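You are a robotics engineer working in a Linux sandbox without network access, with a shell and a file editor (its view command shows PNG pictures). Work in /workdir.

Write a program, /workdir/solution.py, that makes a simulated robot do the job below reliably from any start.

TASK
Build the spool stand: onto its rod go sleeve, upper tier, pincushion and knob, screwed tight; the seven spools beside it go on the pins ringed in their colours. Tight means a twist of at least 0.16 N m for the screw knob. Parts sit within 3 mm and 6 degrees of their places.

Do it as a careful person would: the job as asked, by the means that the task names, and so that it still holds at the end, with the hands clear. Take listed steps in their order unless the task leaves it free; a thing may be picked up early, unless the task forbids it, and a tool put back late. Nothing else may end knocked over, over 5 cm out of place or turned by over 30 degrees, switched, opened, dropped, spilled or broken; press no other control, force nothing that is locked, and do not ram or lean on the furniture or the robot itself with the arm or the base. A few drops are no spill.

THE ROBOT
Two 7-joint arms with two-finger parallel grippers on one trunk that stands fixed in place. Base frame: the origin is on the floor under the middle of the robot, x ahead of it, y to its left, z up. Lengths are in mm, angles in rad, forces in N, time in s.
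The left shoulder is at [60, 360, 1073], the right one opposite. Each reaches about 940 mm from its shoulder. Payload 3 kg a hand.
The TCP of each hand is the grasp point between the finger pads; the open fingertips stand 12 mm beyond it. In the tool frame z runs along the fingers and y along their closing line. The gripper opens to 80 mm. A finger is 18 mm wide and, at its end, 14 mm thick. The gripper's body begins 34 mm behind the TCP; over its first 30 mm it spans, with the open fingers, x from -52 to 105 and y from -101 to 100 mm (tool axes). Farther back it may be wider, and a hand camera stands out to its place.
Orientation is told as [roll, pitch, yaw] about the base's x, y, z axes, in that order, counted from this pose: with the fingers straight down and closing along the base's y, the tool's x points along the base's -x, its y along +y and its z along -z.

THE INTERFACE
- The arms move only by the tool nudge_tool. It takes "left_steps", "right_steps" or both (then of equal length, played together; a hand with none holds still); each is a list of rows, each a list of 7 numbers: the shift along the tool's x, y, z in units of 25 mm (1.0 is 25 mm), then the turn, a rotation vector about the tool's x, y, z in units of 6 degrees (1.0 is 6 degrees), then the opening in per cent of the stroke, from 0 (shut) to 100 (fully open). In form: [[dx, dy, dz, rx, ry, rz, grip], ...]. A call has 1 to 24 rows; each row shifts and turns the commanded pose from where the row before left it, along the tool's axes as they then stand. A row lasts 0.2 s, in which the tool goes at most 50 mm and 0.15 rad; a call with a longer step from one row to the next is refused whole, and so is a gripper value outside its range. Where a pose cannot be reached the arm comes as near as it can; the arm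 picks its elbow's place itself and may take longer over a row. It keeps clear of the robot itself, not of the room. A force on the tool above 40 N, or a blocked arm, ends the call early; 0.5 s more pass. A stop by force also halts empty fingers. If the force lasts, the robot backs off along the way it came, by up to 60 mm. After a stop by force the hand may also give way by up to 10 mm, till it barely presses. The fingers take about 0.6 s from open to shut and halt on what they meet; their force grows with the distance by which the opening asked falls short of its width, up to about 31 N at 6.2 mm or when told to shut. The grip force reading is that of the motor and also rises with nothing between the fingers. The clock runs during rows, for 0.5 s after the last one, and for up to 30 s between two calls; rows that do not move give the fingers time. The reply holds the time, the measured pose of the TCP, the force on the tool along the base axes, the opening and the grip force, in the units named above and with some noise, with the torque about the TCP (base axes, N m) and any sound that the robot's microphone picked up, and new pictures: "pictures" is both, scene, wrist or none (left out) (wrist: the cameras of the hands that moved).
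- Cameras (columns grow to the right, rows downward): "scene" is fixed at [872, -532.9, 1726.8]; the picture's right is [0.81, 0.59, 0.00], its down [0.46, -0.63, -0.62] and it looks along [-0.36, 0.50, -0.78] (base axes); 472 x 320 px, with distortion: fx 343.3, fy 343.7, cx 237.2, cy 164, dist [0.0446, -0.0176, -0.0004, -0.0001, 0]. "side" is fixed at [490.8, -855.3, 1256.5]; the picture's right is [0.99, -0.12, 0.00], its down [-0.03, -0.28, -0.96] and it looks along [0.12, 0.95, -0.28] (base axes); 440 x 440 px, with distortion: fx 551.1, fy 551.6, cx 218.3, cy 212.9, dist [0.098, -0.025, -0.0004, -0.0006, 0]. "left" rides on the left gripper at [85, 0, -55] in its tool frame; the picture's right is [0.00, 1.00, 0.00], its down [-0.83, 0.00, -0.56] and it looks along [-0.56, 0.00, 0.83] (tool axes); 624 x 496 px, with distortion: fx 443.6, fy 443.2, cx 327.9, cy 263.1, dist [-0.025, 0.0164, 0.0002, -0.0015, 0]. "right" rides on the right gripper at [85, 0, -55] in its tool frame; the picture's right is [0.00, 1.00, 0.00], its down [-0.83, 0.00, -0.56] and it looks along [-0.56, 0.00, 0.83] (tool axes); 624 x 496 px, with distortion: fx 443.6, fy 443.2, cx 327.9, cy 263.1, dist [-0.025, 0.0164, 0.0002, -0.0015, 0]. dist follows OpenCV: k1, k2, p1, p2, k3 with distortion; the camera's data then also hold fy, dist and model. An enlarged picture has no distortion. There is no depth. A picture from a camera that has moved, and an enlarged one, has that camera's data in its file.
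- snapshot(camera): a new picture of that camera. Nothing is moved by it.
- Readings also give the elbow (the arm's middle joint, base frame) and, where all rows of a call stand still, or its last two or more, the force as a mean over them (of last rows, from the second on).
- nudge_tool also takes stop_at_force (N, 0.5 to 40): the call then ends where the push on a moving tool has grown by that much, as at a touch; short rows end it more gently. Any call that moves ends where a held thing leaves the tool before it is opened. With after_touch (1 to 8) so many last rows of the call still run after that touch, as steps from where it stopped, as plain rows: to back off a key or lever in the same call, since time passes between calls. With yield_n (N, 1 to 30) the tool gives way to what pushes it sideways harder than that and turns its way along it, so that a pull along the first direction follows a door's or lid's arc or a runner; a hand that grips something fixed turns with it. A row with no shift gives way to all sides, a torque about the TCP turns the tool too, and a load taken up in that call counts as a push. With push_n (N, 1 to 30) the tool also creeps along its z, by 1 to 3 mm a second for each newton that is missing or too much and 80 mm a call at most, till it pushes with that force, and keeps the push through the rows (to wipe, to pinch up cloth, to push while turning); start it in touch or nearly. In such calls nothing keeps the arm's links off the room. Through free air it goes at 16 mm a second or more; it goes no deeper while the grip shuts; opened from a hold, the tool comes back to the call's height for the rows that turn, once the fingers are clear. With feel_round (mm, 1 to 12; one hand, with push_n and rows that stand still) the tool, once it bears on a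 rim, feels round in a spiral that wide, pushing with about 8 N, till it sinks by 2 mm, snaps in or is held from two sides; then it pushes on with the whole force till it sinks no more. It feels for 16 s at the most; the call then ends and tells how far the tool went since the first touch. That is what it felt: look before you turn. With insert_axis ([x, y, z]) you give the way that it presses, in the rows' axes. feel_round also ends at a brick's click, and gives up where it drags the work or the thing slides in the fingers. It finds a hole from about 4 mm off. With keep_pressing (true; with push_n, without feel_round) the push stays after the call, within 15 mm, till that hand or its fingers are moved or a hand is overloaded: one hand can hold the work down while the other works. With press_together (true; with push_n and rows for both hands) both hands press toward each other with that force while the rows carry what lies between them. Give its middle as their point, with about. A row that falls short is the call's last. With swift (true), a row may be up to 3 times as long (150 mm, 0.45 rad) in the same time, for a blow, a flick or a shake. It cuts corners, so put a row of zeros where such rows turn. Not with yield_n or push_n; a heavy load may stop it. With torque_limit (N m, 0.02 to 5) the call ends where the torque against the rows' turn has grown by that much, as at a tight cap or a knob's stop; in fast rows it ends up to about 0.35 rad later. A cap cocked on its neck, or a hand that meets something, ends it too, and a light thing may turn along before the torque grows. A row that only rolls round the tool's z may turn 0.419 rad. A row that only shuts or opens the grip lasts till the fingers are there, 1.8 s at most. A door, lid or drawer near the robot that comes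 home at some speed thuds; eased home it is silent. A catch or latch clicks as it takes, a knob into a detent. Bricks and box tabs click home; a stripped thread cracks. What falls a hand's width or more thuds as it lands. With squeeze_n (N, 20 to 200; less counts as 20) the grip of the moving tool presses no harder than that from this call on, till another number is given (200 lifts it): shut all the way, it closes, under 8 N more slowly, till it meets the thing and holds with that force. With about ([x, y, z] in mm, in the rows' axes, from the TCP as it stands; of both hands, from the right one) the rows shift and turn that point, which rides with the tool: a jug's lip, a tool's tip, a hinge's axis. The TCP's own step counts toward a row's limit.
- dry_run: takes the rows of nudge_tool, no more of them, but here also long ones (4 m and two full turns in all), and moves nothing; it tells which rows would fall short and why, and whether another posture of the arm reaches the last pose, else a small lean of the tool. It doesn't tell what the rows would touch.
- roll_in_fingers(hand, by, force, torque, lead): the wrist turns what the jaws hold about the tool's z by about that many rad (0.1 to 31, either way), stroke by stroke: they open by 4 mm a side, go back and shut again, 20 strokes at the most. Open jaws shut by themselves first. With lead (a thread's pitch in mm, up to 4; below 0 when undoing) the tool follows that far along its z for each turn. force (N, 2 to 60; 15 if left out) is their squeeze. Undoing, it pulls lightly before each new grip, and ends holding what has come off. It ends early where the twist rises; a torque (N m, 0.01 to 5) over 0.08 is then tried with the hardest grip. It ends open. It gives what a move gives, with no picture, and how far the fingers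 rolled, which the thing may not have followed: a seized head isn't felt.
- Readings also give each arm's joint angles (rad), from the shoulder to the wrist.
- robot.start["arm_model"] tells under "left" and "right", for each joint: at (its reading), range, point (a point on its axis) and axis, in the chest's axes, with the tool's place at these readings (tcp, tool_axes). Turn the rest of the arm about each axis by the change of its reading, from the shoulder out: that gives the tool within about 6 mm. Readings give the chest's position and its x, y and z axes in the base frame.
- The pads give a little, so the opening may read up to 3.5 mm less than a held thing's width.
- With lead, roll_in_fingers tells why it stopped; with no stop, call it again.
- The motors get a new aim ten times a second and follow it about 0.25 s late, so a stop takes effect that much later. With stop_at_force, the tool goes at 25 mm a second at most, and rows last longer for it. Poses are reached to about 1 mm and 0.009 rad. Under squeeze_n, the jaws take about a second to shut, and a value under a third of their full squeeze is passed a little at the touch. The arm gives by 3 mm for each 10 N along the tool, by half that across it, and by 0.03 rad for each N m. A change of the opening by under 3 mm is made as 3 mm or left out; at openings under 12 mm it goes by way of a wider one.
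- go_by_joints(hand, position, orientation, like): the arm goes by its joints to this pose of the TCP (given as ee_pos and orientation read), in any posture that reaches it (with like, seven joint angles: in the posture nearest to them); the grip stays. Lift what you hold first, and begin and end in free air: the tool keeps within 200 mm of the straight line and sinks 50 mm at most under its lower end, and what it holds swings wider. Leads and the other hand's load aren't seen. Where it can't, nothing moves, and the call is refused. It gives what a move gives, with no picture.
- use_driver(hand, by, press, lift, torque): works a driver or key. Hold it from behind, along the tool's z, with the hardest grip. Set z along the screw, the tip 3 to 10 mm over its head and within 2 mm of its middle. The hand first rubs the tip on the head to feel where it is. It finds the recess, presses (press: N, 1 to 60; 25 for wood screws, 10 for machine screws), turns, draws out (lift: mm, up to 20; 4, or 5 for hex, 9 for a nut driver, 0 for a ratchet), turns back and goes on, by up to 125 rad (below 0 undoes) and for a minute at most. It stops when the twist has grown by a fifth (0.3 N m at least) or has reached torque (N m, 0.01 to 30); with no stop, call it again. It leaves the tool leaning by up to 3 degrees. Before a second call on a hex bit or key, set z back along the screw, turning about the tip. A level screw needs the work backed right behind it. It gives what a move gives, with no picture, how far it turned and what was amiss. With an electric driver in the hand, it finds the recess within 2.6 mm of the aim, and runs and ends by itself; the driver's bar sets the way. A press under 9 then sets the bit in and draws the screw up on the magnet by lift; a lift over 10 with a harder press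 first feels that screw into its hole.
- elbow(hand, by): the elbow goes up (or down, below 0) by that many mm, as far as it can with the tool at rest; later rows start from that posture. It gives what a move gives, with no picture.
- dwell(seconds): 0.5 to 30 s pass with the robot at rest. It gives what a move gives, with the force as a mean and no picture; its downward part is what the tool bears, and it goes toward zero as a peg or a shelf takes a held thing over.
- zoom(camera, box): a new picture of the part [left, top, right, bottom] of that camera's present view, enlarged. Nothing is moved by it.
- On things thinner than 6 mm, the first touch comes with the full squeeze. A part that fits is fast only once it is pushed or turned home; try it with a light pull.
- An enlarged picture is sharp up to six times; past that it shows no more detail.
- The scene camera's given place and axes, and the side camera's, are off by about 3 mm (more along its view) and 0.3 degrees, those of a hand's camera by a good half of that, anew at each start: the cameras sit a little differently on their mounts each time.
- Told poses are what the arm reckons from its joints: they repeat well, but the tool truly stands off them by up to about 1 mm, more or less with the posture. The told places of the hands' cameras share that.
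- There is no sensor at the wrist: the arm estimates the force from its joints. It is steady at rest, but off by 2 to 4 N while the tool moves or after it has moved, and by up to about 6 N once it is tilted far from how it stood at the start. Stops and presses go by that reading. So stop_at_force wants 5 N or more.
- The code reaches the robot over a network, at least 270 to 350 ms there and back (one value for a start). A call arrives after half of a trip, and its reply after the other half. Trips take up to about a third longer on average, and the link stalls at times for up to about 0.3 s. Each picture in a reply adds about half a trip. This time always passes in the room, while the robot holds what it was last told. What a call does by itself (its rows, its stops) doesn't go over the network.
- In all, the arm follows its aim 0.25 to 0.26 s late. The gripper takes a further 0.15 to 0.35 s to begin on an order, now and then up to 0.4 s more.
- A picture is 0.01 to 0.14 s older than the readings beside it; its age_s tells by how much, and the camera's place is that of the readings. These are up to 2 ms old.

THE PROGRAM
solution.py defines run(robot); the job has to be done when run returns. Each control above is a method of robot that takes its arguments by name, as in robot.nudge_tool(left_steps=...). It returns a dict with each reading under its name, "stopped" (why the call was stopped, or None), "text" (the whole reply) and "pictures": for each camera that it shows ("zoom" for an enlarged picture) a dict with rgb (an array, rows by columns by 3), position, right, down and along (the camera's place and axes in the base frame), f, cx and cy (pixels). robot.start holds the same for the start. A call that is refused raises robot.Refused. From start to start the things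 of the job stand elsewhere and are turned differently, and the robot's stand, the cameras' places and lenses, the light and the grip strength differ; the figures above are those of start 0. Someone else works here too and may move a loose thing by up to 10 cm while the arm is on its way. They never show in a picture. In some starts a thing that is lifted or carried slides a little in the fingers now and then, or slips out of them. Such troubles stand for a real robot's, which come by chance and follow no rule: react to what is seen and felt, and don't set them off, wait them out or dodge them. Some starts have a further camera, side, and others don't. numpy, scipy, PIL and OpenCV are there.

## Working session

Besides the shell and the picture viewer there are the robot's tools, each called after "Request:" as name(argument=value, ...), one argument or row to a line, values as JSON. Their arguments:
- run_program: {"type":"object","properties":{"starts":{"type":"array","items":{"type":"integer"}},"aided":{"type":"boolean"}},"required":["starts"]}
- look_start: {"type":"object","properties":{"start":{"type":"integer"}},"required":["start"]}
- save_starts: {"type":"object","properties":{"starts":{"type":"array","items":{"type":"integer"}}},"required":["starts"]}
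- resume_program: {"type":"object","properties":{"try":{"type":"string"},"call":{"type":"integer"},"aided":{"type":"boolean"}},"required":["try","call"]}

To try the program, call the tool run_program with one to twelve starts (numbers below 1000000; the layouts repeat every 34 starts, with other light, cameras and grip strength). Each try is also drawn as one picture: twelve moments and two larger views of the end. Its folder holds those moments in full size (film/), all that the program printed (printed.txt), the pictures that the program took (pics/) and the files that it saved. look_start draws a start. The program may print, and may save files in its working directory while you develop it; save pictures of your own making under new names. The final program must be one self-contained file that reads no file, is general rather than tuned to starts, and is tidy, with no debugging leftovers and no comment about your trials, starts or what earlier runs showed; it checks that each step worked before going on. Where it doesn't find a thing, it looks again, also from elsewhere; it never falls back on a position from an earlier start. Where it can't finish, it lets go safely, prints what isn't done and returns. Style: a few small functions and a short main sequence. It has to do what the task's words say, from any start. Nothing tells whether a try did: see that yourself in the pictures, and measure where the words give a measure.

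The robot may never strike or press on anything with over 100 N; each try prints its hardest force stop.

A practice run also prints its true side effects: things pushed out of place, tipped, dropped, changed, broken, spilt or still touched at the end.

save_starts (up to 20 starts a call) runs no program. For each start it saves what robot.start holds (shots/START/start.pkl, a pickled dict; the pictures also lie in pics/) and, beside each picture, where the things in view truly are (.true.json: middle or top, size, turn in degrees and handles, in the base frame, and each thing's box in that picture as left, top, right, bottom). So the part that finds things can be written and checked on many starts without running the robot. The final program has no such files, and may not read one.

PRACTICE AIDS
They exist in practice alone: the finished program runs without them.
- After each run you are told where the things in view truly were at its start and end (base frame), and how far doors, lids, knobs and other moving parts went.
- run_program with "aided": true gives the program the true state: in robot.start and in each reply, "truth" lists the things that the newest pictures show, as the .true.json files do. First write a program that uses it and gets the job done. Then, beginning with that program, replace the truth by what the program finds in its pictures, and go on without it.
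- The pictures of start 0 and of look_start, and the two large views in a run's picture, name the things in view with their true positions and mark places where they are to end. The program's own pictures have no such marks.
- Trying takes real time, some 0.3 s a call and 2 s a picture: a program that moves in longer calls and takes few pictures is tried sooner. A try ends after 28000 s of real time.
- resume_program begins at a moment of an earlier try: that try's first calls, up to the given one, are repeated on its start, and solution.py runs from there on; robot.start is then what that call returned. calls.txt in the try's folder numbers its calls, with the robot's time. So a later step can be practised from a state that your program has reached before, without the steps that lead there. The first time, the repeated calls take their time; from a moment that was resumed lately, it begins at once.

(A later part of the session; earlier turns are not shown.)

```bash
cd /workdir; cat src/a_head.py src/b_kin.py src/c_arm.py src/d_eye.py
```

```text
"""Builds the spool stand.

Both hand cameras survey the counter. Each part is then moved by a grip that is planned
against a model of the arm and of everything seen, lined up by eye, lowered under a
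force guard and checked in its seat. Lengths are in mm, angles in degrees unless noted.
"""
from contextlib import suppress
from copy import copy
from dataclasses import dataclass, field, replace
from functools import cached_property
from itertools import accumulate, product, takewhile

import cv2
import numpy as np
from scipy import ndimage
from scipy.optimize import linear_sum_assignment
from scipy.spatial.transform import Rotation

UP = np.array([0.0, 0.0, 1.0])
POINTING_DOWN = np.diag([-1.0, 1.0, -1.0])
HANDS = ("left", "right")

COUNTER = 910.0

# ---------------------------------------------------------------- poses and kinematics
# A pose is [x, y, z, yaw, tilt]. The closing line stays level; the tilt swings the
# fingers away from the camera's side (above 0) or toward it (below 0).

def heading(yaw):
    """Level unit vectors at these bearings."""
    a = np.radians(yaw)
    return np.stack([np.cos(a), np.sin(a), np.zeros_like(a)], -1)


def bearing(v):
    return np.degrees(np.arctan2(v[..., 1], v[..., 0]))


def wrap(angle):
    return (angle + 180.0) % 360.0 - 180.0


def tool_axes(poses):
    """Rotation matrices of the tool at these poses."""
    poses = np.asarray(poses, float)
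    ahead, tilt = heading(poses[..., 3]), np.radians(poses[..., 4:5])
    sin, cos = np.sin(tilt), np.cos(tilt)
    return np.stack([-cos * ahead - sin * UP, np.cross(UP, ahead), sin * ahead - cos * UP], -1)


def steps_between(a, b, stride, turn):
    gap = np.abs(np.asarray(b) - a)
    return int(max(1, np.ceil(np.max(np.linalg.norm(gap[..., :3], axis=-1)) / stride),
                   np.ceil(np.max(np.linalg.norm(gap[..., 3:], axis=-1)) / turn)))


class Kinematics:
    """One arm's joint chain; every method works on a batch of postures."""

    def __init__(self, model, chest):
        self.at = np.array(model["at"])
        self.low, self.high = np.array(model["range"]).T
        self.points = np.array(model["point"]) + chest
        self.axes = np.array(model["axis"]) / np.linalg.norm(model["axis"], axis=1)[:, None]
        self.tcp = np.array(model["tcp"]) + chest
        self.tool = np.array(model["tool_axes"]).T
        self.side = np.sign(model["point"][0][1])
        self.shoulder, self.skews = self.points[0], np.cross(np.eye(3), self.axes[:, None])

    def forward(self, q):
        """TCP, tool axes, joint points and joint axes."""
        angles = (q - self.at)[..., None, None]
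        turn = np.eye(3) + np.sin(angles) * self.skews + (1 - np.cos(angles)) * (self.skews @ self.skews)
        for joint in range(1, 7):
            turn[:, joint] = turn[:, joint - 1] @ turn[:, joint]
        links = np.einsum("njab,jb->nja", turn, np.diff([*self.points, self.tcp], axis=0))
        ends = self.shoulder + np.cumsum(links, 1)
        return ends[:, -1], turn[:, -1] @ self.tool, ends - links, np.einsum("njab,jb->nja", turn, self.axes)

    def track(self, q, poses, rounds=2):
        """Postures at the poses by least joint motion, as the arm moves, and the miss in mm."""
        goal = tool_axes(poses)
        for left in range(rounds, -1, -1):
            tcp, tool, points, axes = self.forward(q)
            error = np.concatenate([(poses[:, :3] - tcp) / 1000,
                                    0.5 * np.cross(tool, goal, axis=1).sum(2)], 1)
            if not left:
                return q, 1000 * np.linalg.norm(error * [1, 1, 1, 0.2, 0.2, 0.2], axis=1)
            jacobian = np.concatenate([np.cross(axes, (tcp[:, None] - points) / 1000), axes], 2)
            gram = jacobian.transpose(0, 2, 1) @ jacobian + 2e-5 * np.eye(6)
            step = (jacobian @ np.linalg.solve(gram, error[..., None]))[..., 0]
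            q = q + step * np.minimum(1, 0.35 / (np.abs(step).max(1, keepdims=True) + 1e-9))

    def follow(self, q, start, end, stride, turn):
        """Yields pose, posture and ease (below 0: out of reach) along straight moves."""
        count = steps_between(start, end, stride, turn)
        for i in range(1, count + 1):
            poses = start + (end - start) * i / count
            q, miss = self.track(q, poses, 4 if i == count else 2)
            yield poses, q, np.where(miss < (1 if i == count else 12), self.ease(q), -1.0)

    def ease(self, q):
        """Radians to spare before a joint limit or a stretched elbow."""
        spare = np.minimum(q - self.low, self.high - q).min(1) - 0.06
        return np.minimum(spare, q[:, 3] - 0.6)

    def spheres(self, q):
        """Centres and radii of balls that cover the wrist and forearm."""
        tcp, tool, points, axes = self.forward(q)
        wrist, inward, back = points[:, 4], -self.side * axes[:, 5], -tool[:, :, 2]
        forearm = axes[:, 4] * np.sign(np.sum(axes[:, 4] * (points[:, 3] - wrist), 1))[:, None]
        balls = [(tcp + back * d, 47) for d in (165, 205, 235)]
        balls += [(wrist + forearm * d, 58) for d in (0, 70, 150, 230, 310, 384)]
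        balls += [(wrist + forearm * d + inward * s, 52) for d in (0, 80, 160) for s in (-20, 75)]
        return np.stack([c for c, _ in balls], 1), np.array([r for _, r in balls], float)


# ---------------------------------------------------------------- clearance

def outline(corners, y_from, y_to, spacing=4.0):
    """Bars [x, z, y_from, y_to] along the tool's y that trace a line in its x-z plane."""
    bars = []
    for a, b in zip(corners[:-1], corners[1:]):
        count = int(np.ceil(np.hypot(b[0] - a[0], b[1] - a[1]) / spacing))
        bars += [[x, z, y_from, y_to] for x, z in np.linspace(a, b, count, endpoint=False)]
    return bars + [[*corners[-1], y_from, y_to]]


HAND_BODY = np.array(
    outline([(-31, -107), (-25, -70), (-19, -34), (19, -34), (25, -70), (31, -107)], -102, 102, 6)
    + outline([(-52, -82), (-52, -45), (-22, -45)], -17, 17, 5)
    + outline([(87, -82), (109, -70), (95, -48), (74, -62), (87, -82)], -13, 13, 7)
    + outline([(78, -70), (28, -87)], -6, 6, 6)
    + outline([(-44, -150), (-44, -108)], -20, 20, 14) + outline([(44, -150), (44, -108)], -20, 20, 14)
    + outline([(-33, -145), (-33, -108), (33, -108), (33, -145)], -92, 100, 22))


def finger_bars(opening):
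    half = opening / 2
    tip, root = [(-9, -9), (-9, 12), (9, 12), (9, -9)], [(-10, -34), (-10, -16), (10, -16), (10, -34)]
    return np.array(outline(tip, half, half + 15, 7) + outline(tip, -half - 15, -half, 7)
                    + outline(root, half + 6, half + 26, 10) + outline(root, -half - 26, -half - 6, 10))


def gap(beside, above):
    """Distance to a post from the level gap to its side and the height over its top."""
    return np.where((beside > 0) & (above > 0), np.hypot(beside, above), np.maximum(beside, above))


def room_among(points, posts):
    """Level distance from each point to the nearest of the posts [x, y, radius, top]."""
    return (np.linalg.norm(points[:, None, :2] - posts[:, :2], axis=2) - posts[:, 2]).min(1, initial=999)


def bars_clearance(bars, poses, posts, enough=15.0):
    """Least distance from the bars, at each pose, to the posts, up to `enough`."""
    poses, posts = poses.astype(np.float32), posts.astype(np.float32)
    x, z, y_from, y_to = bars.astype(np.float32).T
    tilt, yaw = np.radians(poses[:, 4:5]), np.radians(poses[:, 3:4])
    ahead = z * np.sin(tilt) - x * np.cos(tilt)
    height = poses[:, 2:3] - z * np.cos(tilt) - x * np.sin(tilt)
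    dx, dy = posts[:, 0] - poses[:, 0:1], posts[:, 1] - poses[:, 1:2]
    forward, side = dx * np.cos(yaw) + dy * np.sin(yaw), dy * np.cos(yaw) - dx * np.sin(yaw)
    slack = posts[:, 2] + enough
    at, post = np.nonzero((np.abs(side) < y_to.max() + slack) & (posts[:, 3] > height.min(1, keepdims=True) - enough)
                          & (forward > ahead.min(1, keepdims=True) - slack)
                          & (forward < ahead.max(1, keepdims=True) + slack))
    least = np.full(len(poses), enough)
    for first in range(0, len(at), 2000):
        i, j = at[first:first + 2000], post[first:first + 2000]
        aside = side[i, j][:, None]
        beside = np.hypot(ahead[i] - forward[i, j][:, None], aside - np.clip(aside, y_from, y_to)) - posts[j, 2:3]
        np.minimum.at(least, i, gap(beside, height[i] - posts[j, 3:4]).min(1))
    return least


def balls_clearance(centres, radii, posts):
    """Least distance from each set of balls to the posts and the counter."""
    least = np.full(len(centres), 999.0)
    for (x, y, z), radius in zip(centres.transpose(1, 2, 0)[..., None], radii):
        near = posts[(posts[:, 3] > z.min() - radius - 20) & (posts[:, 0] - posts[:, 2] < x.max() + radius + 20)]
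        gaps = gap(np.hypot(x - near[:, 0], y - near[:, 1]) - near[:, 2], z - near[:, 3])
        least = np.minimum(least, np.hstack([gaps, z - COUNTER]).min(1) - radius)
    return least

# ---------------------------------------------------------------- driving the arms

TOUCH = 6.0    # N
PITCH = 1.25


class Setback(Exception):
    """A step did not work; the scene has to be looked at again."""


class Arm:
    """Moves one arm and keeps track of the pose that it has been told to hold."""

    def __init__(self, robot, hand):
        self.robot, self.hand, self.reply = robot, hand, robot.start
        self.kin = Kinematics(robot.start["arm_model"][hand], np.array(robot.start["chest position"]))
        self.rest_posture = np.array([0.0, -0.45, 0.0, 2.0, 0.0, 1.59, 0.0])
        self.rest = np.array([*self.kin.forward(self.rest_posture[None])[0][0], 0.0, 0.0])
        self.opening, self.camera = 80.0, HandCamera()
        self.load, self.load_pose = None, None
        self.aim, self.trail = np.zeros(5), []
        self.adopt_pose()

    def read(self, name):
        return np.array(self.reply[f"{self.hand}_{name}"], float)

    def axes(self):
        return Rotation.from_euler("xyz", self.read("orientation")).as_matrix() @ POINTING_DOWN

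    def adopt_pose(self):
        """Takes the measured pose as the one told, after the arm has moved by itself."""
        self.aim_axes = axes = self.axes()
        yaw = self.aim[3] + wrap(bearing(axes[:, 1]) - 90 - self.aim[3])
        tilt = np.degrees(np.arctan2(axes[:, 2] @ heading(yaw), -axes[2, 2]))
        self.aim = np.array([*self.read("ee_pos"), yaw, tilt])

    def nudge(self, rows, **options):
        grip = float(np.clip(self.opening / 0.8, 0, 100))
        steps = [[*map(float, row), grip] for row in rows]
        self.reply = self.robot.nudge_tool(**{f"{self.hand}_steps": steps}, **options)
        if self.load:
            place, axes = self.load_pose
            self.load.place, self.load.axes = self.read("ee_pos") + self.axes() @ place, self.axes() @ axes
        return self.reply["stopped"]

    def hold(self, part):
        """From now on the part follows the tool in the model."""
        self.load = part
        self.load_pose = self.axes().T @ (part.place - self.read("ee_pos")), self.axes().T @ part.axes

    def picture(self):
        self.nudge([np.zeros(6)], pictures="both")
        return self.camera.picture(self.reply["pictures"][self.hand], self.read("ee_pos"), self.axes(),
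                                   self.read("opening"))

    def rows_to(self, poses):
        rows, place, axes = [], self.aim[:3], self.aim_axes
        for pose, next_axes in zip(poses, tool_axes(poses)):
            turn = Rotation.from_matrix(axes.T @ next_axes).as_rotvec(degrees=True)
            rows.append([*(axes.T @ (pose[:3] - place) / 25), *(turn / 6)])
            place, axes = pose[:3], next_axes
        return rows

    def move(self, *waypoints, stride=35.0, **options):
        """Goes straight from waypoint to waypoint; returns why it was stopped, or None."""
        poses, last = [], self.aim
        for point in np.array(waypoints, float):
            if not np.allclose(point, last) or len(waypoints) == 1:
                poses += list(np.linspace(last, point, steps_between(last, point, stride, 7.0) + 1)[1:])
            last = point
        for first in range(0, len(poses), 24):
            leg, start = np.array(poses[first:first + 24]), self.aim
            stopped = self.nudge(self.rows_to(leg), **options)
            self.aim, self.aim_axes = leg[-1], tool_axes(leg[-1])
            if stopped and "row's line" in stopped:
                way = leg[-1] - start
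                self.aim = start + way * ((self.read("ee_pos") - start[:3]) @ way[:3]) / (way[:3] @ way[:3])
            elif stopped or np.linalg.norm(self.read("ee_pos") - self.aim[:3]) > 6:
                self.aim = min(leg, key=lambda pose: np.linalg.norm(pose[:3] - self.read("ee_pos")))
                self.adopt_pose()
                raise Setback(f"the {self.hand} arm was held up on its way")
            if stopped:
                return stopped
        return None

    def shift(self, by, **options):
        return self.move(self.aim + [*by, 0, 0], **options)

    def set_opening(self, opening):
        self.opening = opening
        self.nudge([np.zeros(6)])

    def lower(self, *waypoints):
        """Goes down until something pushes back; a touch that is gone at once is passed over."""
        waypoints = list(waypoints)
        for _ in range(3):
            height = self.aim[2]
            if not self.move(*waypoints, stop_at_force=TOUCH) or self.aim[2] > height - 1.5:
                return
            waypoints = [point for point in waypoints[:-1] if point[2] < self.aim[2]] + waypoints[-1:]

    def roll(self, by):
        """Turns a screw part by so many radians; returns why it ended sooner, or None."""
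        self.reply = self.robot.roll_in_fingers(hand=self.hand, by=by, force=20, torque=0.08 if by > 0 else 0.6,
                                                lead=PITCH * np.sign(by))
        self.opening = float(self.read("opening"))
        self.adopt_pose()
        return self.reply["stopped"]

    def take_rest_posture(self):
        self.reply = self.robot.go_by_joints(hand=self.hand, position=self.rest[:3].tolist(),
                                             orientation=[0.0, 0.0, 0.0], like=self.rest_posture.tolist())
        self.aim, self.aim_axes, self.trail = self.rest.copy(), tool_axes(self.rest), []



# ---------------------------------------------------------------- pictures and edge fitting

def unit(v):
    return v / (np.linalg.norm(v, axis=-1, keepdims=True) + 1e-9)


def lookup(image, pixels):
    """The image's values at these pixel positions (any shape), zero outside."""
    flat = pixels.reshape(-1, 2).astype(np.float32)
    grid = np.resize(flat, (len(flat) // 1024 + 1, 1024, 2))
    values = cv2.remap(image, grid, None, cv2.INTER_LINEAR).reshape(-1, *image.shape[2:])
    return values[:len(flat)].reshape(pixels.shape[:-1] + image.shape[2:])


def edge_field(rgb, faint=5.0):
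    """Per pixel the cosine and sine of twice the edge normal's angle, fading with contrast."""
    smooth = cv2.GaussianBlur(rgb, (0, 0), 0.8)
    du, dv = (cv2.Sobel(smooth, -1, *order, scale=1 / 8) for order in ((1, 0), (0, 1)))
    uu, vv, uv = (du * du).sum(2), (dv * dv).sum(2), (du * dv).sum(2)
    return np.dstack([uu - vv, 2 * uv]) / (uu + vv + faint ** 2)[..., None]


def doubled(normals):
    u, v = normals[..., 0], normals[..., 1]
    return np.stack([u * u - v * v, 2 * u * v], -1)


class Camera:
    """A pinhole with lens distortion; `usable` is 0 at the border and on the fingers."""

    def __init__(self, position, axes, lens):
        self.position, self.axes, self.lens = position, axes, lens
        self.usable = np.pad(np.ones(np.array(lens["rgb"].shape[:2]) - 6, np.float32), 3)

    def pixels(self, points):
        x, y, depth = np.moveaxis((points - self.position) @ self.axes.T, -1, 0)
        x, y = (np.clip(v / np.maximum(depth, 1.0), -2, 2) for v in (x, y))
        (k1, k2, p1, p2, _), lens, r2 = self.lens["dist"], self.lens, x * x + y * y
        grow = 1 + k1 * r2 + k2 * r2 * r2
        return np.stack([lens["cx"] + lens["f"] * (x * grow + 2 * p1 * x * y + p2 * (r2 + 2 * x * x)),
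                         lens["cy"] + lens["fy"] * (y * grow + 2 * p2 * x * y + p1 * (r2 + 2 * y * y))], -1)

    def mask_fingers(self, tcp, axes, opening):
        half = opening / 2
        for side in (-1, 1):
            for box in (((-10, 10), (half - 1, half + 15), (-11, 13)), ((-11, 11), (half + 6, half + 27), (-36, -9))):
                corners = np.array(list(product(*box))) * [1, side, 1]
                outline_px = self.pixels(tcp + corners @ axes.T).round().astype(np.int32)
                cv2.fillConvexPoly(self.usable, cv2.convexHull(outline_px), 0)
        self.usable = cv2.erode(self.usable, np.ones((5, 5)))

    def shows(self, pixels):
        return lookup(self.usable, pixels) > 0.99


class Picture(Camera):
    def __init__(self, shot, position, tint=1.0):
        super().__init__(position, np.array([shot[k] for k in ("right", "down", "along")]), shot)
        self.rgb = (shot["rgb"] / tint).astype(np.float32)

    @cached_property
    def field(self):
        return cv2.GaussianBlur(edge_field(self.rgb), (0, 0), 1.0)

    def edge_steps(self, pixels, normals, span=7):
        """Offsets along each normal and the weight of a colour step there."""
        offsets = np.arange(-span - 1.0, span + 1.5, 0.5)
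        line = pixels[:, None] + offsets[:, None] * normals[:, None]
        along = normals[:, None, ::-1] * [1, -1]
        colours = sum(lookup(self.rgb, line + k * along) for k in (-1, 0, 1)) / 3
        slope = np.linalg.norm(ndimage.gaussian_filter1d(colours, 1.6, axis=1, order=1), axis=2) * 2
        before, here, after = slope[:, :-2], slope[:, 1:-1], slope[:, 2:]
        peak = (here > before) & (here >= after)
        centre = 0.25 * (after - before) / np.maximum(2 * here - before - after, 1e-6)
        return offsets[1:-1] + np.where(peak, centre, 0), peak * here ** 2 / (here ** 2 + 6.0 ** 2)


def edge_samples(picture, points, tangents, origin, freedoms):
    """Pixels and normals of edge points, and how the pixels move with each freedom."""
    pixels = picture.pixels(points)
    normals = unit(picture.pixels(points + 0.1 * tangents) - pixels)[:, ::-1] * [1, -1]
    motion = freedoms[:, :3] + np.cross(np.radians(freedoms[:, 3:]), (points - origin)[:, None])
    return pixels, normals, (picture.pixels(points[:, None] + 0.01 * motion) - pixels[:, None]) / 0.01


def coarse_match(pictures, samples, reach):
    """The grid point, within `reach` of the first freedoms, where the edge directions agree best."""
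    gain = np.abs(np.vstack([flow for _, _, flow in samples])).mean(0).max(1)
    ticks = [np.linspace(-r, r, 2 * min(int(r * g / 2.5) + 1, 40) + 1) for r, g in zip(reach, gain)]
    grid = np.array(list(product(*ticks)), np.float32)
    votes = -1e-3 * np.linalg.norm(grid, axis=1)
    for picture, (pixels, normals, flow) in zip(pictures, samples):
        moved = pixels.astype(np.float32) + np.tensordot(grid, flow[:, :len(reach)].astype(np.float32), (1, 1))
        votes += lookup(picture.field, moved).reshape(len(grid), -1) @ doubled(normals).ravel()
    return grid[np.argmax(votes)]


def fine_match(pictures, samples):
    """Robust least squares over all freedoms; also gives the share of edges that were met."""
    slopes = np.vstack([np.einsum("nkd,nd->nk", flow, normals) for _, normals, flow in samples])
    offsets, strength = map(np.vstack, zip(*(picture.edge_steps(pixels, normals)
                                             for picture, (pixels, normals, _) in zip(pictures, samples))))
    amounts = np.zeros(slopes.shape[1])
    for width in np.geomspace(3.0, 1.0, 10):
        miss = offsets - (slopes @ amounts)[:, None]
        weight = strength * np.exp(-0.5 * (miss / width) ** 2)
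        weight /= np.maximum(weight.sum(1, keepdims=True), 1)
        met = weight.sum(1)
        amounts += np.linalg.solve((slopes.T * met) @ slopes + 4 * np.eye(len(amounts)),
                                   slopes.T @ (weight * miss).sum(1) - 4 * amounts)
    return amounts, met.mean()


def align(pictures, edges, place, axes, freedoms, reach):
    """Moves a body until its edges lie on those in the pictures.

    `edges(picture, place, axes)` gives the visible edge points and tangents. A freedom is a
    shift and a turn; the first ones are searched within `reach`. Returns the place, the axes
    and the share of edges met (0 where too little is in view).
    """
    freedoms, share = np.array(freedoms, float), 0.0
    for stage in ("coarse", "fine", "fine"):
        samples = [edge_samples(picture, *edges(picture, place, axes), place, freedoms) for picture in pictures]
        if sum(len(pixels) for pixels, _, _ in samples) < 20:
            return place, axes, 0.0
        if stage == "coarse":
            twist = coarse_match(pictures, samples, reach) @ freedoms[:len(reach)]
        else:
            amounts, share = fine_match(pictures, samples)
            twist = amounts @ freedoms
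        place, axes = place + twist[:3], Rotation.from_rotvec(twist[3:], degrees=True).as_matrix() @ axes
    return place, axes, share


def shifts(directions):
    return [[*direction, 0, 0, 0] for direction in directions]


def turns(directions):
    return [[0, 0, 0, *direction] for direction in directions]


# Edges of a fully open finger that its hand's camera sees, in the tool frame.
FINGER_EDGES = np.array([[(9, 54.2, 7.6), (9, 54.1, -4.6)], [(9, 49.2, 7.6), (9, 49.25, -4.6)],
                         [(9, 48, -5.4), (9, 41, -5.35)], [(8, 48.2, -5.4), (-8, 48.35, -5.15)],
                         [(9, 53, 9.5), (9, 41, 9.45)], [(-9, 47, -5.2), (-9, 41, -5.1)]])
CAMERA_MOUNT = np.array([85.0, 0.0, -55.0])


class HandCamera:
    """Learns its true place on the tool and its colour cast from the open fingers in view."""

    def __init__(self):
        self.mounts, self.greys = [], []

    def learn(self, shot, tcp, axes):
        lines = np.vstack([FINGER_EDGES, FINGER_EDGES * [1, -1, 1]])
        points = np.linspace(lines[:, 0], lines[:, 1], 12).reshape(-1, 3)
        tangents = np.tile(unit(lines[:, 1] - lines[:, 0]), (12, 1))
        picture = Picture(shot, tcp + axes @ CAMERA_MOUNT)
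        place, _, share = align([picture], lambda _, at, turn: (at + points @ turn.T, tangents @ turn.T),
                                tcp, axes, shifts(2 * picture.axes), [2.5, 2.5, 4])
        if share > 0.55:
            pads = np.array(list(product([9], [-47, -45, -43, 43, 45, 47], range(-3, 7))))
            self.mounts.append(CAMERA_MOUNT + axes.T @ (tcp - place))
            self.greys.append(lookup(picture.rgb, picture.pixels(place + pads @ axes.T)).mean(0))

    def picture(self, shot, tcp, axes, opening):
        if opening > 79 and len(self.mounts) < 12:
            self.learn(shot, tcp, axes)
        grey = np.mean(self.greys or [np.ones(3)], 0)
        picture = Picture(shot, tcp + axes @ np.median(self.mounts or [CAMERA_MOUNT], 0), grey / grey.mean())
        picture.mask_fingers(tcp, axes, opening)
        return picture
```

```bash
cd /workdir; cat src/e_parts.py src/f_find.py
```

```text
# ---------------------------------------------------------------- the parts
# A shape is a list of upright cylinders [x, y, radius, bottom, top] over the part's foot.
# A flat one is a circle drawn on the part: a bore's mouth or a coloured ring.

RING = 18.3
PIN_LENGTH = 31.0


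def pin_places(count, radius):
    return radius * heading(np.arange(count) * 360.0 / count)


def pinned(count, radius, deck):
    return [row for x, y, _ in pin_places(count, radius)
            for row in ([x, y, RING, deck, deck], [x, y, 3, deck, deck + PIN_LENGTH])]


def stacked(*rings):
    return [[0, 0, *ring] for ring in rings]


@dataclass(frozen=True, eq=False)
class Kind:
    shape: np.ndarray
    face: tuple            # radius and height of the round face that it is found by
    swatch: tuple          # radius and height at which its colour is read
    width: float           # of the place where the fingers take it
    hold: float            # height of the TCP over its foot
    tilts: tuple           # of the grips to choose from
    pins: tuple = ()       # count, radius and deck height

    @property
    def height(self):
        return self.shape[:, 4].max()

    @property
    def radius(self):
        return self.shape[:, 2].max()


BASE = Kind(np.array(stacked((68, 0, 24), (4, 24, 172)) + pinned(4, 47, 24)), (68, 24), (17, 24),
            8, 150, (0, 20, 40, -20, -40, -60), (4, 47, 24))
TIER = Kind(np.array(stacked((58, 0, 8), (10.5, 8, 60), (4.5, 60, 60)) + pinned(3, 38, 8)), (58, 8), (17, 8),
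            21, 53, (35, 40, 45, -35, -42, -50, 0, 20), (3, 38, 8))
SLEEVE = Kind(np.array(stacked((7.85, 0, 54), (5.3, 54, 54))), (7.85, 54), (6.5, 54),
              15.5, 46, (-65, -70, -75, -80, 0, 15, 30, -20, -35, -50))
CUSHION = Kind(np.array(stacked((20, 0, 4), (24, 4, 15), (21.3, 15, 20.2), (4.5, 22, 22))), (23, 14), (12, 22),
               47, 17, (0, 10, 20, 30, -15, -30, -45))
KNOB = Kind(np.array(stacked((7.9, 0, 6), (14.9, 6, 15), (12, 15, 16), (10, 16, 18))), (14.7, 14), (5, 19),
            29.5, 17, (0, 15, 25, 35, -20, -35, -50))
SPOOL = Kind(np.array(stacked((16, 0, 2.7), (15.4, 2.7, 42.2), (16, 42.2, 45), (4.5, 45, 45))), (16, 45), (15.6, 22),
             31, 37, (0, 10, 20, 30, 40, 45, -20, -35, -50, -65, -80))

THREAD_HUES = {"red": 1, "orange": 25, "yellow": 52, "green": 130, "blue": -140, "purple": -88, "white": None}
# Name: kind and hue (None is white). Big things come first, as they rule out look-alikes.
WANTED = {"base": (BASE, 31), "tier": (TIER, 31), "pincushion": (CUSHION, -38),
          **{f"{colour} spool": (SPOOL, hue) for colour, hue in THREAD_HUES.items()},
          "knob": (KNOB, None), "sleeve": (SLEEVE, 48)}


def upright(yaw):
    return Rotation.from_euler("z", yaw, degrees=True).as_matrix()


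@dataclass(eq=False)
class Part:
    name: str
    kind: Kind
    place: np.ndarray
    axes: np.ndarray = field(default_factory=lambda: np.eye(3))
    host: "Part" = None
    seat: np.ndarray = None    # where its foot belongs, in the host's frame
    mounted: bool = False


def hidden(points, eye, shape):
    """Which points lie behind or inside the shape's cylinders, as seen from the eye."""
    x, y, radius, bottom, top = shape[shape[:, 4] > shape[:, 3]].T
    ray = (eye - points)[:, None]
    rise = np.where(np.abs(ray[..., 2]) < 1e-6, 1e-6, ray[..., 2])
    ends = np.stack([bottom + 0.3 - points[:, 2:], top - 0.3 - points[:, 2:]]) / rise
    first, last = np.maximum(ends.min(0), 0), np.minimum(ends.max(0), 1)
    offset = np.stack([x, y], -1) - points[:, None, :2]
    nearest = np.clip((offset * ray[..., :2]).sum(2) / ((ray[..., :2] ** 2).sum(2) + 1e-9), first, last)
    passing = np.linalg.norm(offset - nearest[..., None] * ray[..., :2], axis=2)
    return ((first < last) & (passing < radius - 0.3)).any(1)


def contours(shape, eye):
    """Points and tangents on the rims and side outlines of a shape, as seen from the eye."""
    points, tangents = [], []
    for x, y, radius, bottom, top in shape:
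        outward = heading(np.linspace(0, 360, int(12 + 6 * radius ** 0.7), endpoint=False))
        for z in {bottom, top}:
            points.append([x, y, z] + radius * outward)
            tangents.append(np.cross(UP, outward))
        toward = eye[:2] - [x, y]
        spread = np.degrees(np.arccos(min(radius / (np.linalg.norm(toward) + 1e-9), 1.0)))
        heights = np.arange(bottom + 2, top - 1, 2.0)[:, None]
        for side in heading(bearing(toward) + np.array([-spread, spread])):
            points.append([x, y, 0] + radius * side + heights * UP)
            tangents.append(np.tile(UP, (len(heights), 1)))
    return np.vstack(points), np.vstack(tangents)


def in_sight(camera, points, parts):
    seen = camera.shows(camera.pixels(points))
    for part in parts:
        eye = (camera.position - part.place) @ part.axes
        seen &= ~hidden((points - part.place) @ part.axes, eye, part.kind.shape)
    return seen


def edges_of(shape, others):
    """The edge function, for `align`, of a shape that the other parts may hide."""
    def edges(camera, place, axes):
        eye = (camera.position - place) @ axes
        points, tangents = contours(shape, eye)
        open_view = ~hidden(points, eye, shape)
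        points, tangents = place + points[open_view] @ axes.T, tangents[open_view] @ axes.T
        crosswise = np.linalg.norm(np.cross(tangents, unit(points - camera.position)), axis=1) > 0.25
        seen = crosswise & in_sight(camera, points, others)
        return points[seen], tangents[seen]
    return edges


def riders(part, parts):
    """The parts that are mounted on this one, or on those."""
    return [rider for other in parts if other.mounted and other.host is part
            for rider in (other, *riders(other, parts))]


def set_pose(part, parts, place, axes):
    """Puts a part there in the model, and with it all that it carries."""
    turn = axes @ part.axes.T
    for rider in riders(part, parts):
        rider.place, rider.axes = place + turn @ (rider.place - part.place), turn @ rider.axes
    part.place, part.axes = place, axes


def whole_shape(part, parts):
    shapes = [part.kind.shape]
    for rider in riders(part, parts):
        shape = rider.kind.shape.copy()
        feet = (rider.place + shape[:, :2] @ rider.axes[:, :2].T - part.place) @ part.axes
        shape[:, :2], shape[:, 3:] = feet[:, :2], shape[:, 3:] + feet[:, 2:]
        shapes.append(shape)
    return np.vstack(shapes)


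def locate(pictures, part, parts, reach, swing=2.0):
    """Fits a part, with all that it carries, on the level where it stands: place, axes, share."""
    others = [other for other in parts if other is not part and other not in riders(part, parts)]
    freedoms, reaches = shifts(2 * np.eye(3)[:2]), [reach / 2] * 2
    if part.kind.pins:
        freedoms, reaches = freedoms + turns([2 * UP]), reaches + [swing / 2] * (swing > 2)
    return align(pictures, edges_of(whole_shape(part, parts), others), part.place, part.axes, freedoms, reaches)


# ---------------------------------------------------------------- finding the parts

def ground_grid(pictures, cell, margin=330.0):
    """Points of the counter's plane around the middles of the pictures."""
    middles = np.array([p.position + p.axes[2] * (COUNTER - p.position[2]) / p.axes[2, 2] for p in pictures])
    xs, ys = (np.arange(middles[:, k].min() - margin, middles[:, k].max() + margin, cell) for k in (0, 1))
    return np.stack(np.meshgrid(xs, ys, [COUNTER], indexing="ij"), -1)[:, :, 0].astype(np.float32)


def from_above(picture, grid, height):
    """The picture laid onto the grid at this height over the counter, and where it has data."""
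    coarse = picture.pixels(grid[::4, ::4] + height * UP).astype(np.float32)
    pixels = cv2.warpAffine(coarse, 4.0 * np.eye(2, 3), grid.shape[1::-1], borderMode=cv2.BORDER_REPLICATE)
    return lookup(picture.rgb, pixels), picture.shows(pixels)


def round_faces(pictures, kind):
    """Foot places under the level discs that have the size and height of this kind's face."""
    cell, (radius, height) = 1.5, kind.face
    grid = ground_grid(pictures, cell)
    total, views = 0.0, 0.0
    for picture in pictures:
        rgb, seen = from_above(picture, grid, height)
        total, views = total + edge_field(rgb) * seen[..., None], views + seen
    half = int(radius / cell) + 4
    offsets = np.dstack(np.meshgrid(*[np.arange(-half, half + 1.0)] * 2))
    rim = np.exp(-0.5 * (np.linalg.norm(offsets, axis=2) - radius / cell) ** 2)
    kernel = doubled(unit(offsets)) * (rim / rim.sum())[..., None]
    mean = total / (views + 0.5)[..., None]
    score = sum(cv2.filter2D(mean[..., k], -1, kernel[..., k]) for k in (0, 1))
    peaks = np.argwhere((score == ndimage.maximum_filter(score, half)) & (score > 0.4))
    return [(grid[at].astype(float), score[at]) for at in map(tuple, peaks)]


def ring_points(centre, radius, height):
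    return centre + height * UP + radius * heading(np.arange(0.0, 360.0, 10.0))


def colour_at(pictures, points, parts):
    """The median colour of those points that are in sight."""
    colours = np.vstack([lookup(p.rgb, p.pixels(points))[in_sight(p, points, parts)] for p in pictures])
    return np.median(colours, 0) if len(colours) else np.array([0.0, 255.0, 255.0])


def colour_gap(rgb, hue):
    """0 for the same hue, about 1 for one 60 degrees off, or between white and a full colour."""
    red, green, blue = rgb
    fullness = min((1 - rgb.min() / (rgb.max() + 1)) / 0.3, 1.0)
    seen = fullness * np.exp(1j * np.arctan2(3 ** 0.5 * (green - blue), 2 * red - green - blue))
    return abs(seen - (0 if hue is None else np.exp(1j * np.radians(hue))))


def looks_bare(pictures, points):
    """Where the darkest view of these points shows the dark counter; glare moves with the view."""
    darkest = np.full(points.shape, 255.0, np.float32)
    for picture in pictures:
        pixels = picture.pixels(points)
        rgb = lookup(picture.rgb, pixels)
        darker = picture.shows(pixels) & (rgb[..., 0] < darkest[..., 0])
        darkest[darker] = rgb[darker]
    return (darkest[..., 0] < 90) & (darkest[..., 0] - darkest[..., 2] < 14)


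def fit_any_turn(pictures, part, parts):
    """Fits a part from each way that it may be turned, takes the best and returns its share."""
    fits, first = [], part.axes
    period = 360 if riders(part, parts) else 360 / part.kind.pins[0] if part.kind.pins else 1
    for yaw in np.arange(0.0, period, 15.0):
        set_pose(part, parts, part.place, upright(yaw) @ first)
        fits.append(locate(pictures, part, parts, 2.0, 8.0))
    place, axes, share = max(fits, key=lambda fit: fit[2])
    set_pose(part, parts, place, axes)
    return share


def find_standing(pictures, names, known):
    """Those of the named parts that stand upright on the counter, clear of the known ones."""
    found = []
    for kind in dict.fromkeys(WANTED[name][0] for name in names):
        wanted = [name for name in names if WANTED[name][0] is kind]
        spots, costs = [], []
        for place, score in round_faces(pictures, kind):
            clear = all(np.linalg.norm((place - other.place)[:2]) > kind.radius + other.kind.radius - 8
                        for other in known + found)
            if clear and looks_bare(pictures, ring_points(place, kind.radius + 9, 0)).mean() > 0.5:
                rgb = colour_at(pictures, ring_points(place, *kind.swatch), [Part("", kind, place)] + known + found)
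                spots.append(place)
                costs.append([min(colour_gap(rgb, WANTED[name][1]) + 2 * (0.9 - score), 1.2) for name in wanted])
        for row, column in zip(*linear_sum_assignment(np.reshape(costs, (-1, len(wanted))))):
            part = Part(wanted[column], kind, spots[row])
            if costs[row][column] < 1.2 and fit_any_turn(pictures, part, known + found) > 0.3:
                found.append(part)
    return found


def assign_seats(pictures, parts):
    """Gives each part its host and seat; a spool's pin is the one ringed in its colour."""
    base, tier = parts["base"], parts["tier"]
    level = BASE.pins[2]
    for name in ("sleeve", "tier", "pincushion", "knob"):
        parts[name].host, parts[name].seat = base, level * UP
        level += parts[name].kind.height
    spools = {parts[f"{colour} spool"]: hue for colour, hue in THREAD_HUES.items()}
    seats = [(host, at + host.kind.pins[2] * UP) for host in (base, tier) for at in pin_places(*host.kind.pins[:2])]
    seats = [(host, seat) for host, seat in seats
             if not any(spool.mounted and spool.host is host and np.allclose(spool.seat, seat) for spool in spools)]
    rings = [colour_at(pictures, ring_points(host.place + host.axes @ seat, 12, 0), parts.values())
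             for host, seat in seats]
    loose = [spool for spool in spools if not spool.mounted]
    costs = [[colour_gap(rgb, spools[spool]) ** 2 for rgb in rings] for spool in loose]
    for spool, column in zip(loose, linear_sum_assignment(np.reshape(costs, (len(loose), len(rings))))[1]):
        spool.host, spool.seat = seats[column]


def find_stand(pictures, base, parts):
    """Finds the base again with what it carries, and strikes off what has come off it."""
    fits = []
    for place in [base.place, *(place for place, _ in round_faces(pictures, BASE))]:
        set_pose(base, parts, place, base.axes)
        fits.append((fit_any_turn(pictures, base, [base, *riders(base, parts)]), base.place, base.axes))
    set_pose(base, parts, *max(fits, key=lambda fit: fit[0])[1:])
    return [base, *riders(base, parts)]


# ---------------------------------------------------------------- mapping the rest of the counter

def edge_agreement(pictures, grid, height):
    """How well the pictures agree that a level edge lies at this height, and their number."""
    total, power, views = 0.0, 0.0, 0.0
    for picture in pictures:
        rgb, seen = from_above(picture, grid, height)
        grey = cv2.GaussianBlur(np.sqrt(rgb @ np.float32([0.5, 0.35, 0.15])), (0, 0), 0.7)
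        slope = cv2.Sobel(grey, -1, 1, 0, scale=1 / 8) + 1j * cv2.Sobel(grey, -1, 0, 1, scale=1 / 8)
        slope *= cv2.erode(seen.astype(np.float32), np.ones((5, 5))) / np.hypot(np.abs(slope), 0.25)
        total, power, views = total + slope, power + np.abs(slope) ** 2, views + seen
    pairs = np.maximum(views * (views - 1), 2)
    return cv2.GaussianBlur((np.abs(total) ** 2 - power) / pairs, (0, 0), 1.5), views


def height_map(pictures, grid):
    """Heights over the counter of the edges that several pictures agree on."""
    cell, levels = grid[1, 0, 0] - grid[0, 0, 0], np.arange(0.0, 160.0, 5.0)
    scores = []
    for height in levels:
        agreement, views = edge_agreement(pictures, grid, height)
        scores.append((agreement * np.minimum(views / 3.5, 1)).astype(np.float32))
    votes = np.zeros((len(levels), *grid.shape[:2]), np.uint8)
    for picture in pictures:
        rays = grid[::2, ::2] - picture.position
        rays = rays[picture.shows(picture.pixels(grid[::2, ::2]))]
        reach = (COUNTER + levels[:, None] - picture.position[2]) / rays[:, 2]
        cells = (picture.position[:2] + reach[..., None] * rays[:, :2] - grid[0, 0, :2]) / cell
        along = np.array([lookup(score, at[:, ::-1]) for score, at in zip(scores, cells)])
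        best = along.argmax(0)
        rival = np.where(np.abs(np.arange(len(levels))[:, None] - best) > 4, along, 0).max(0)
        sure = np.flatnonzero((along.max(0) > 0.3) & (along.max(0) > rival + 0.12))
        hit = np.zeros(votes.shape, bool)
        hit[(best[sure], *cells[best[sure], sure].round().astype(int).clip(0, np.array(grid.shape[:2]) - 1).T)] = True
        votes += ndimage.maximum_filter(hit, (3, 2, 2))
    solid = votes >= 2
    labels, _ = ndimage.label(solid, np.ones((3, 3, 3)))
    solid &= (np.bincount(labels.ravel()) > 60)[labels]
    return (solid * levels[:, None, None]).max(0)


def covering_posts(grid, mask, top):
    """A few posts of this height that cover the mask."""
    cell = grid[1, 0, 0] - grid[0, 0, 0]
    depth, posts = ndimage.distance_transform_edt(mask) * cell, []
    points, depth = grid[mask][:, :2], depth[mask]
    uncovered = depth > 0
    while uncovered.any():
        gaps = np.linalg.norm(points - points[uncovered][np.argmax(depth[uncovered])], axis=1)
        best = np.argmax(np.where(gaps <= depth + 3, depth - 0.01 * gaps, -1))
        posts.append([*points[best], depth[best] - 2, top])
        uncovered &= np.linalg.norm(points - points[best], axis=1) > depth[best] + 6
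    return posts


def clutter_posts(grid, heights, bare):
    """Posts over the raised patches. A small patch counts only beside something on the counter."""
    posts, beside = [], ndimage.distance_transform_edt(bare)
    for low, high, cells in ((20, 40, 2), (40, 70, 18), (70, 110, 8), (110, 160, 0)):
        patches = ndimage.binary_closing((heights >= low) & (heights < high), iterations=2)
        labels, count = ndimage.label(ndimage.binary_dilation(patches, iterations=3))
        for patch in (patches & (labels == label) for label in range(1, count + 1)):
            if patch.sum() > 150 or (patch.sum() > 12 and np.median(beside[patch]) < cells):
                top = COUNTER + np.percentile(heights[patch], 90) + 1
                posts += covering_posts(grid, ndimage.binary_fill_holes(patch), top)
    posts = np.reshape(posts, (-1, 4))
    # The top of a tall thing lies outside the pictures: behind its rim, take it to be taller.
    unseen = posts[posts[:, 3] > COUNTER + 112]
    unseen[:, :2] += 42 * unit(unseen[:, :2])
    unseen[:, 3] = COUNTER + 225
    return np.vstack([posts, unseen])


def map_counter(pictures, parts):
    """Posts that cover the clutter, and spots [x, y, free radius] of the bare counter."""
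    cell = 2.5
    grid = ground_grid(pictures, cell)
    heights, bare = height_map(pictures, grid), looks_bare(pictures, grid)
    for part in parts:
        near = np.linalg.norm(grid[..., :2] - part.place[:2], axis=2) < part.kind.radius + 10
        heights[near & (heights < part.kind.height + 25)] = 0
        bare |= near
    labels, _ = ndimage.label(ndimage.binary_opening(bare, iterations=3))
    counter = ndimage.binary_closing(labels == np.argmax(np.bincount(labels[labels > 0])), iterations=3)
    outline_cells = cv2.convexHull(np.argwhere(counter)[:, ::-1].astype(np.int32))
    inland = ndimage.binary_erosion(cv2.fillConvexPoly(np.zeros(bare.shape, np.uint8), outline_cells, 1), iterations=8)
    posts = clutter_posts(grid, heights * inland, bare | ~inland)
    spots = np.dstack([grid[..., :2], ndimage.distance_transform_edt(counter) * cell])[::8, ::8].reshape(-1, 3)
    spots[:, 2] = np.minimum(spots[:, 2], room_among(spots, posts))
    return posts, spots[spots[:, 2] > 30].astype(float)
```

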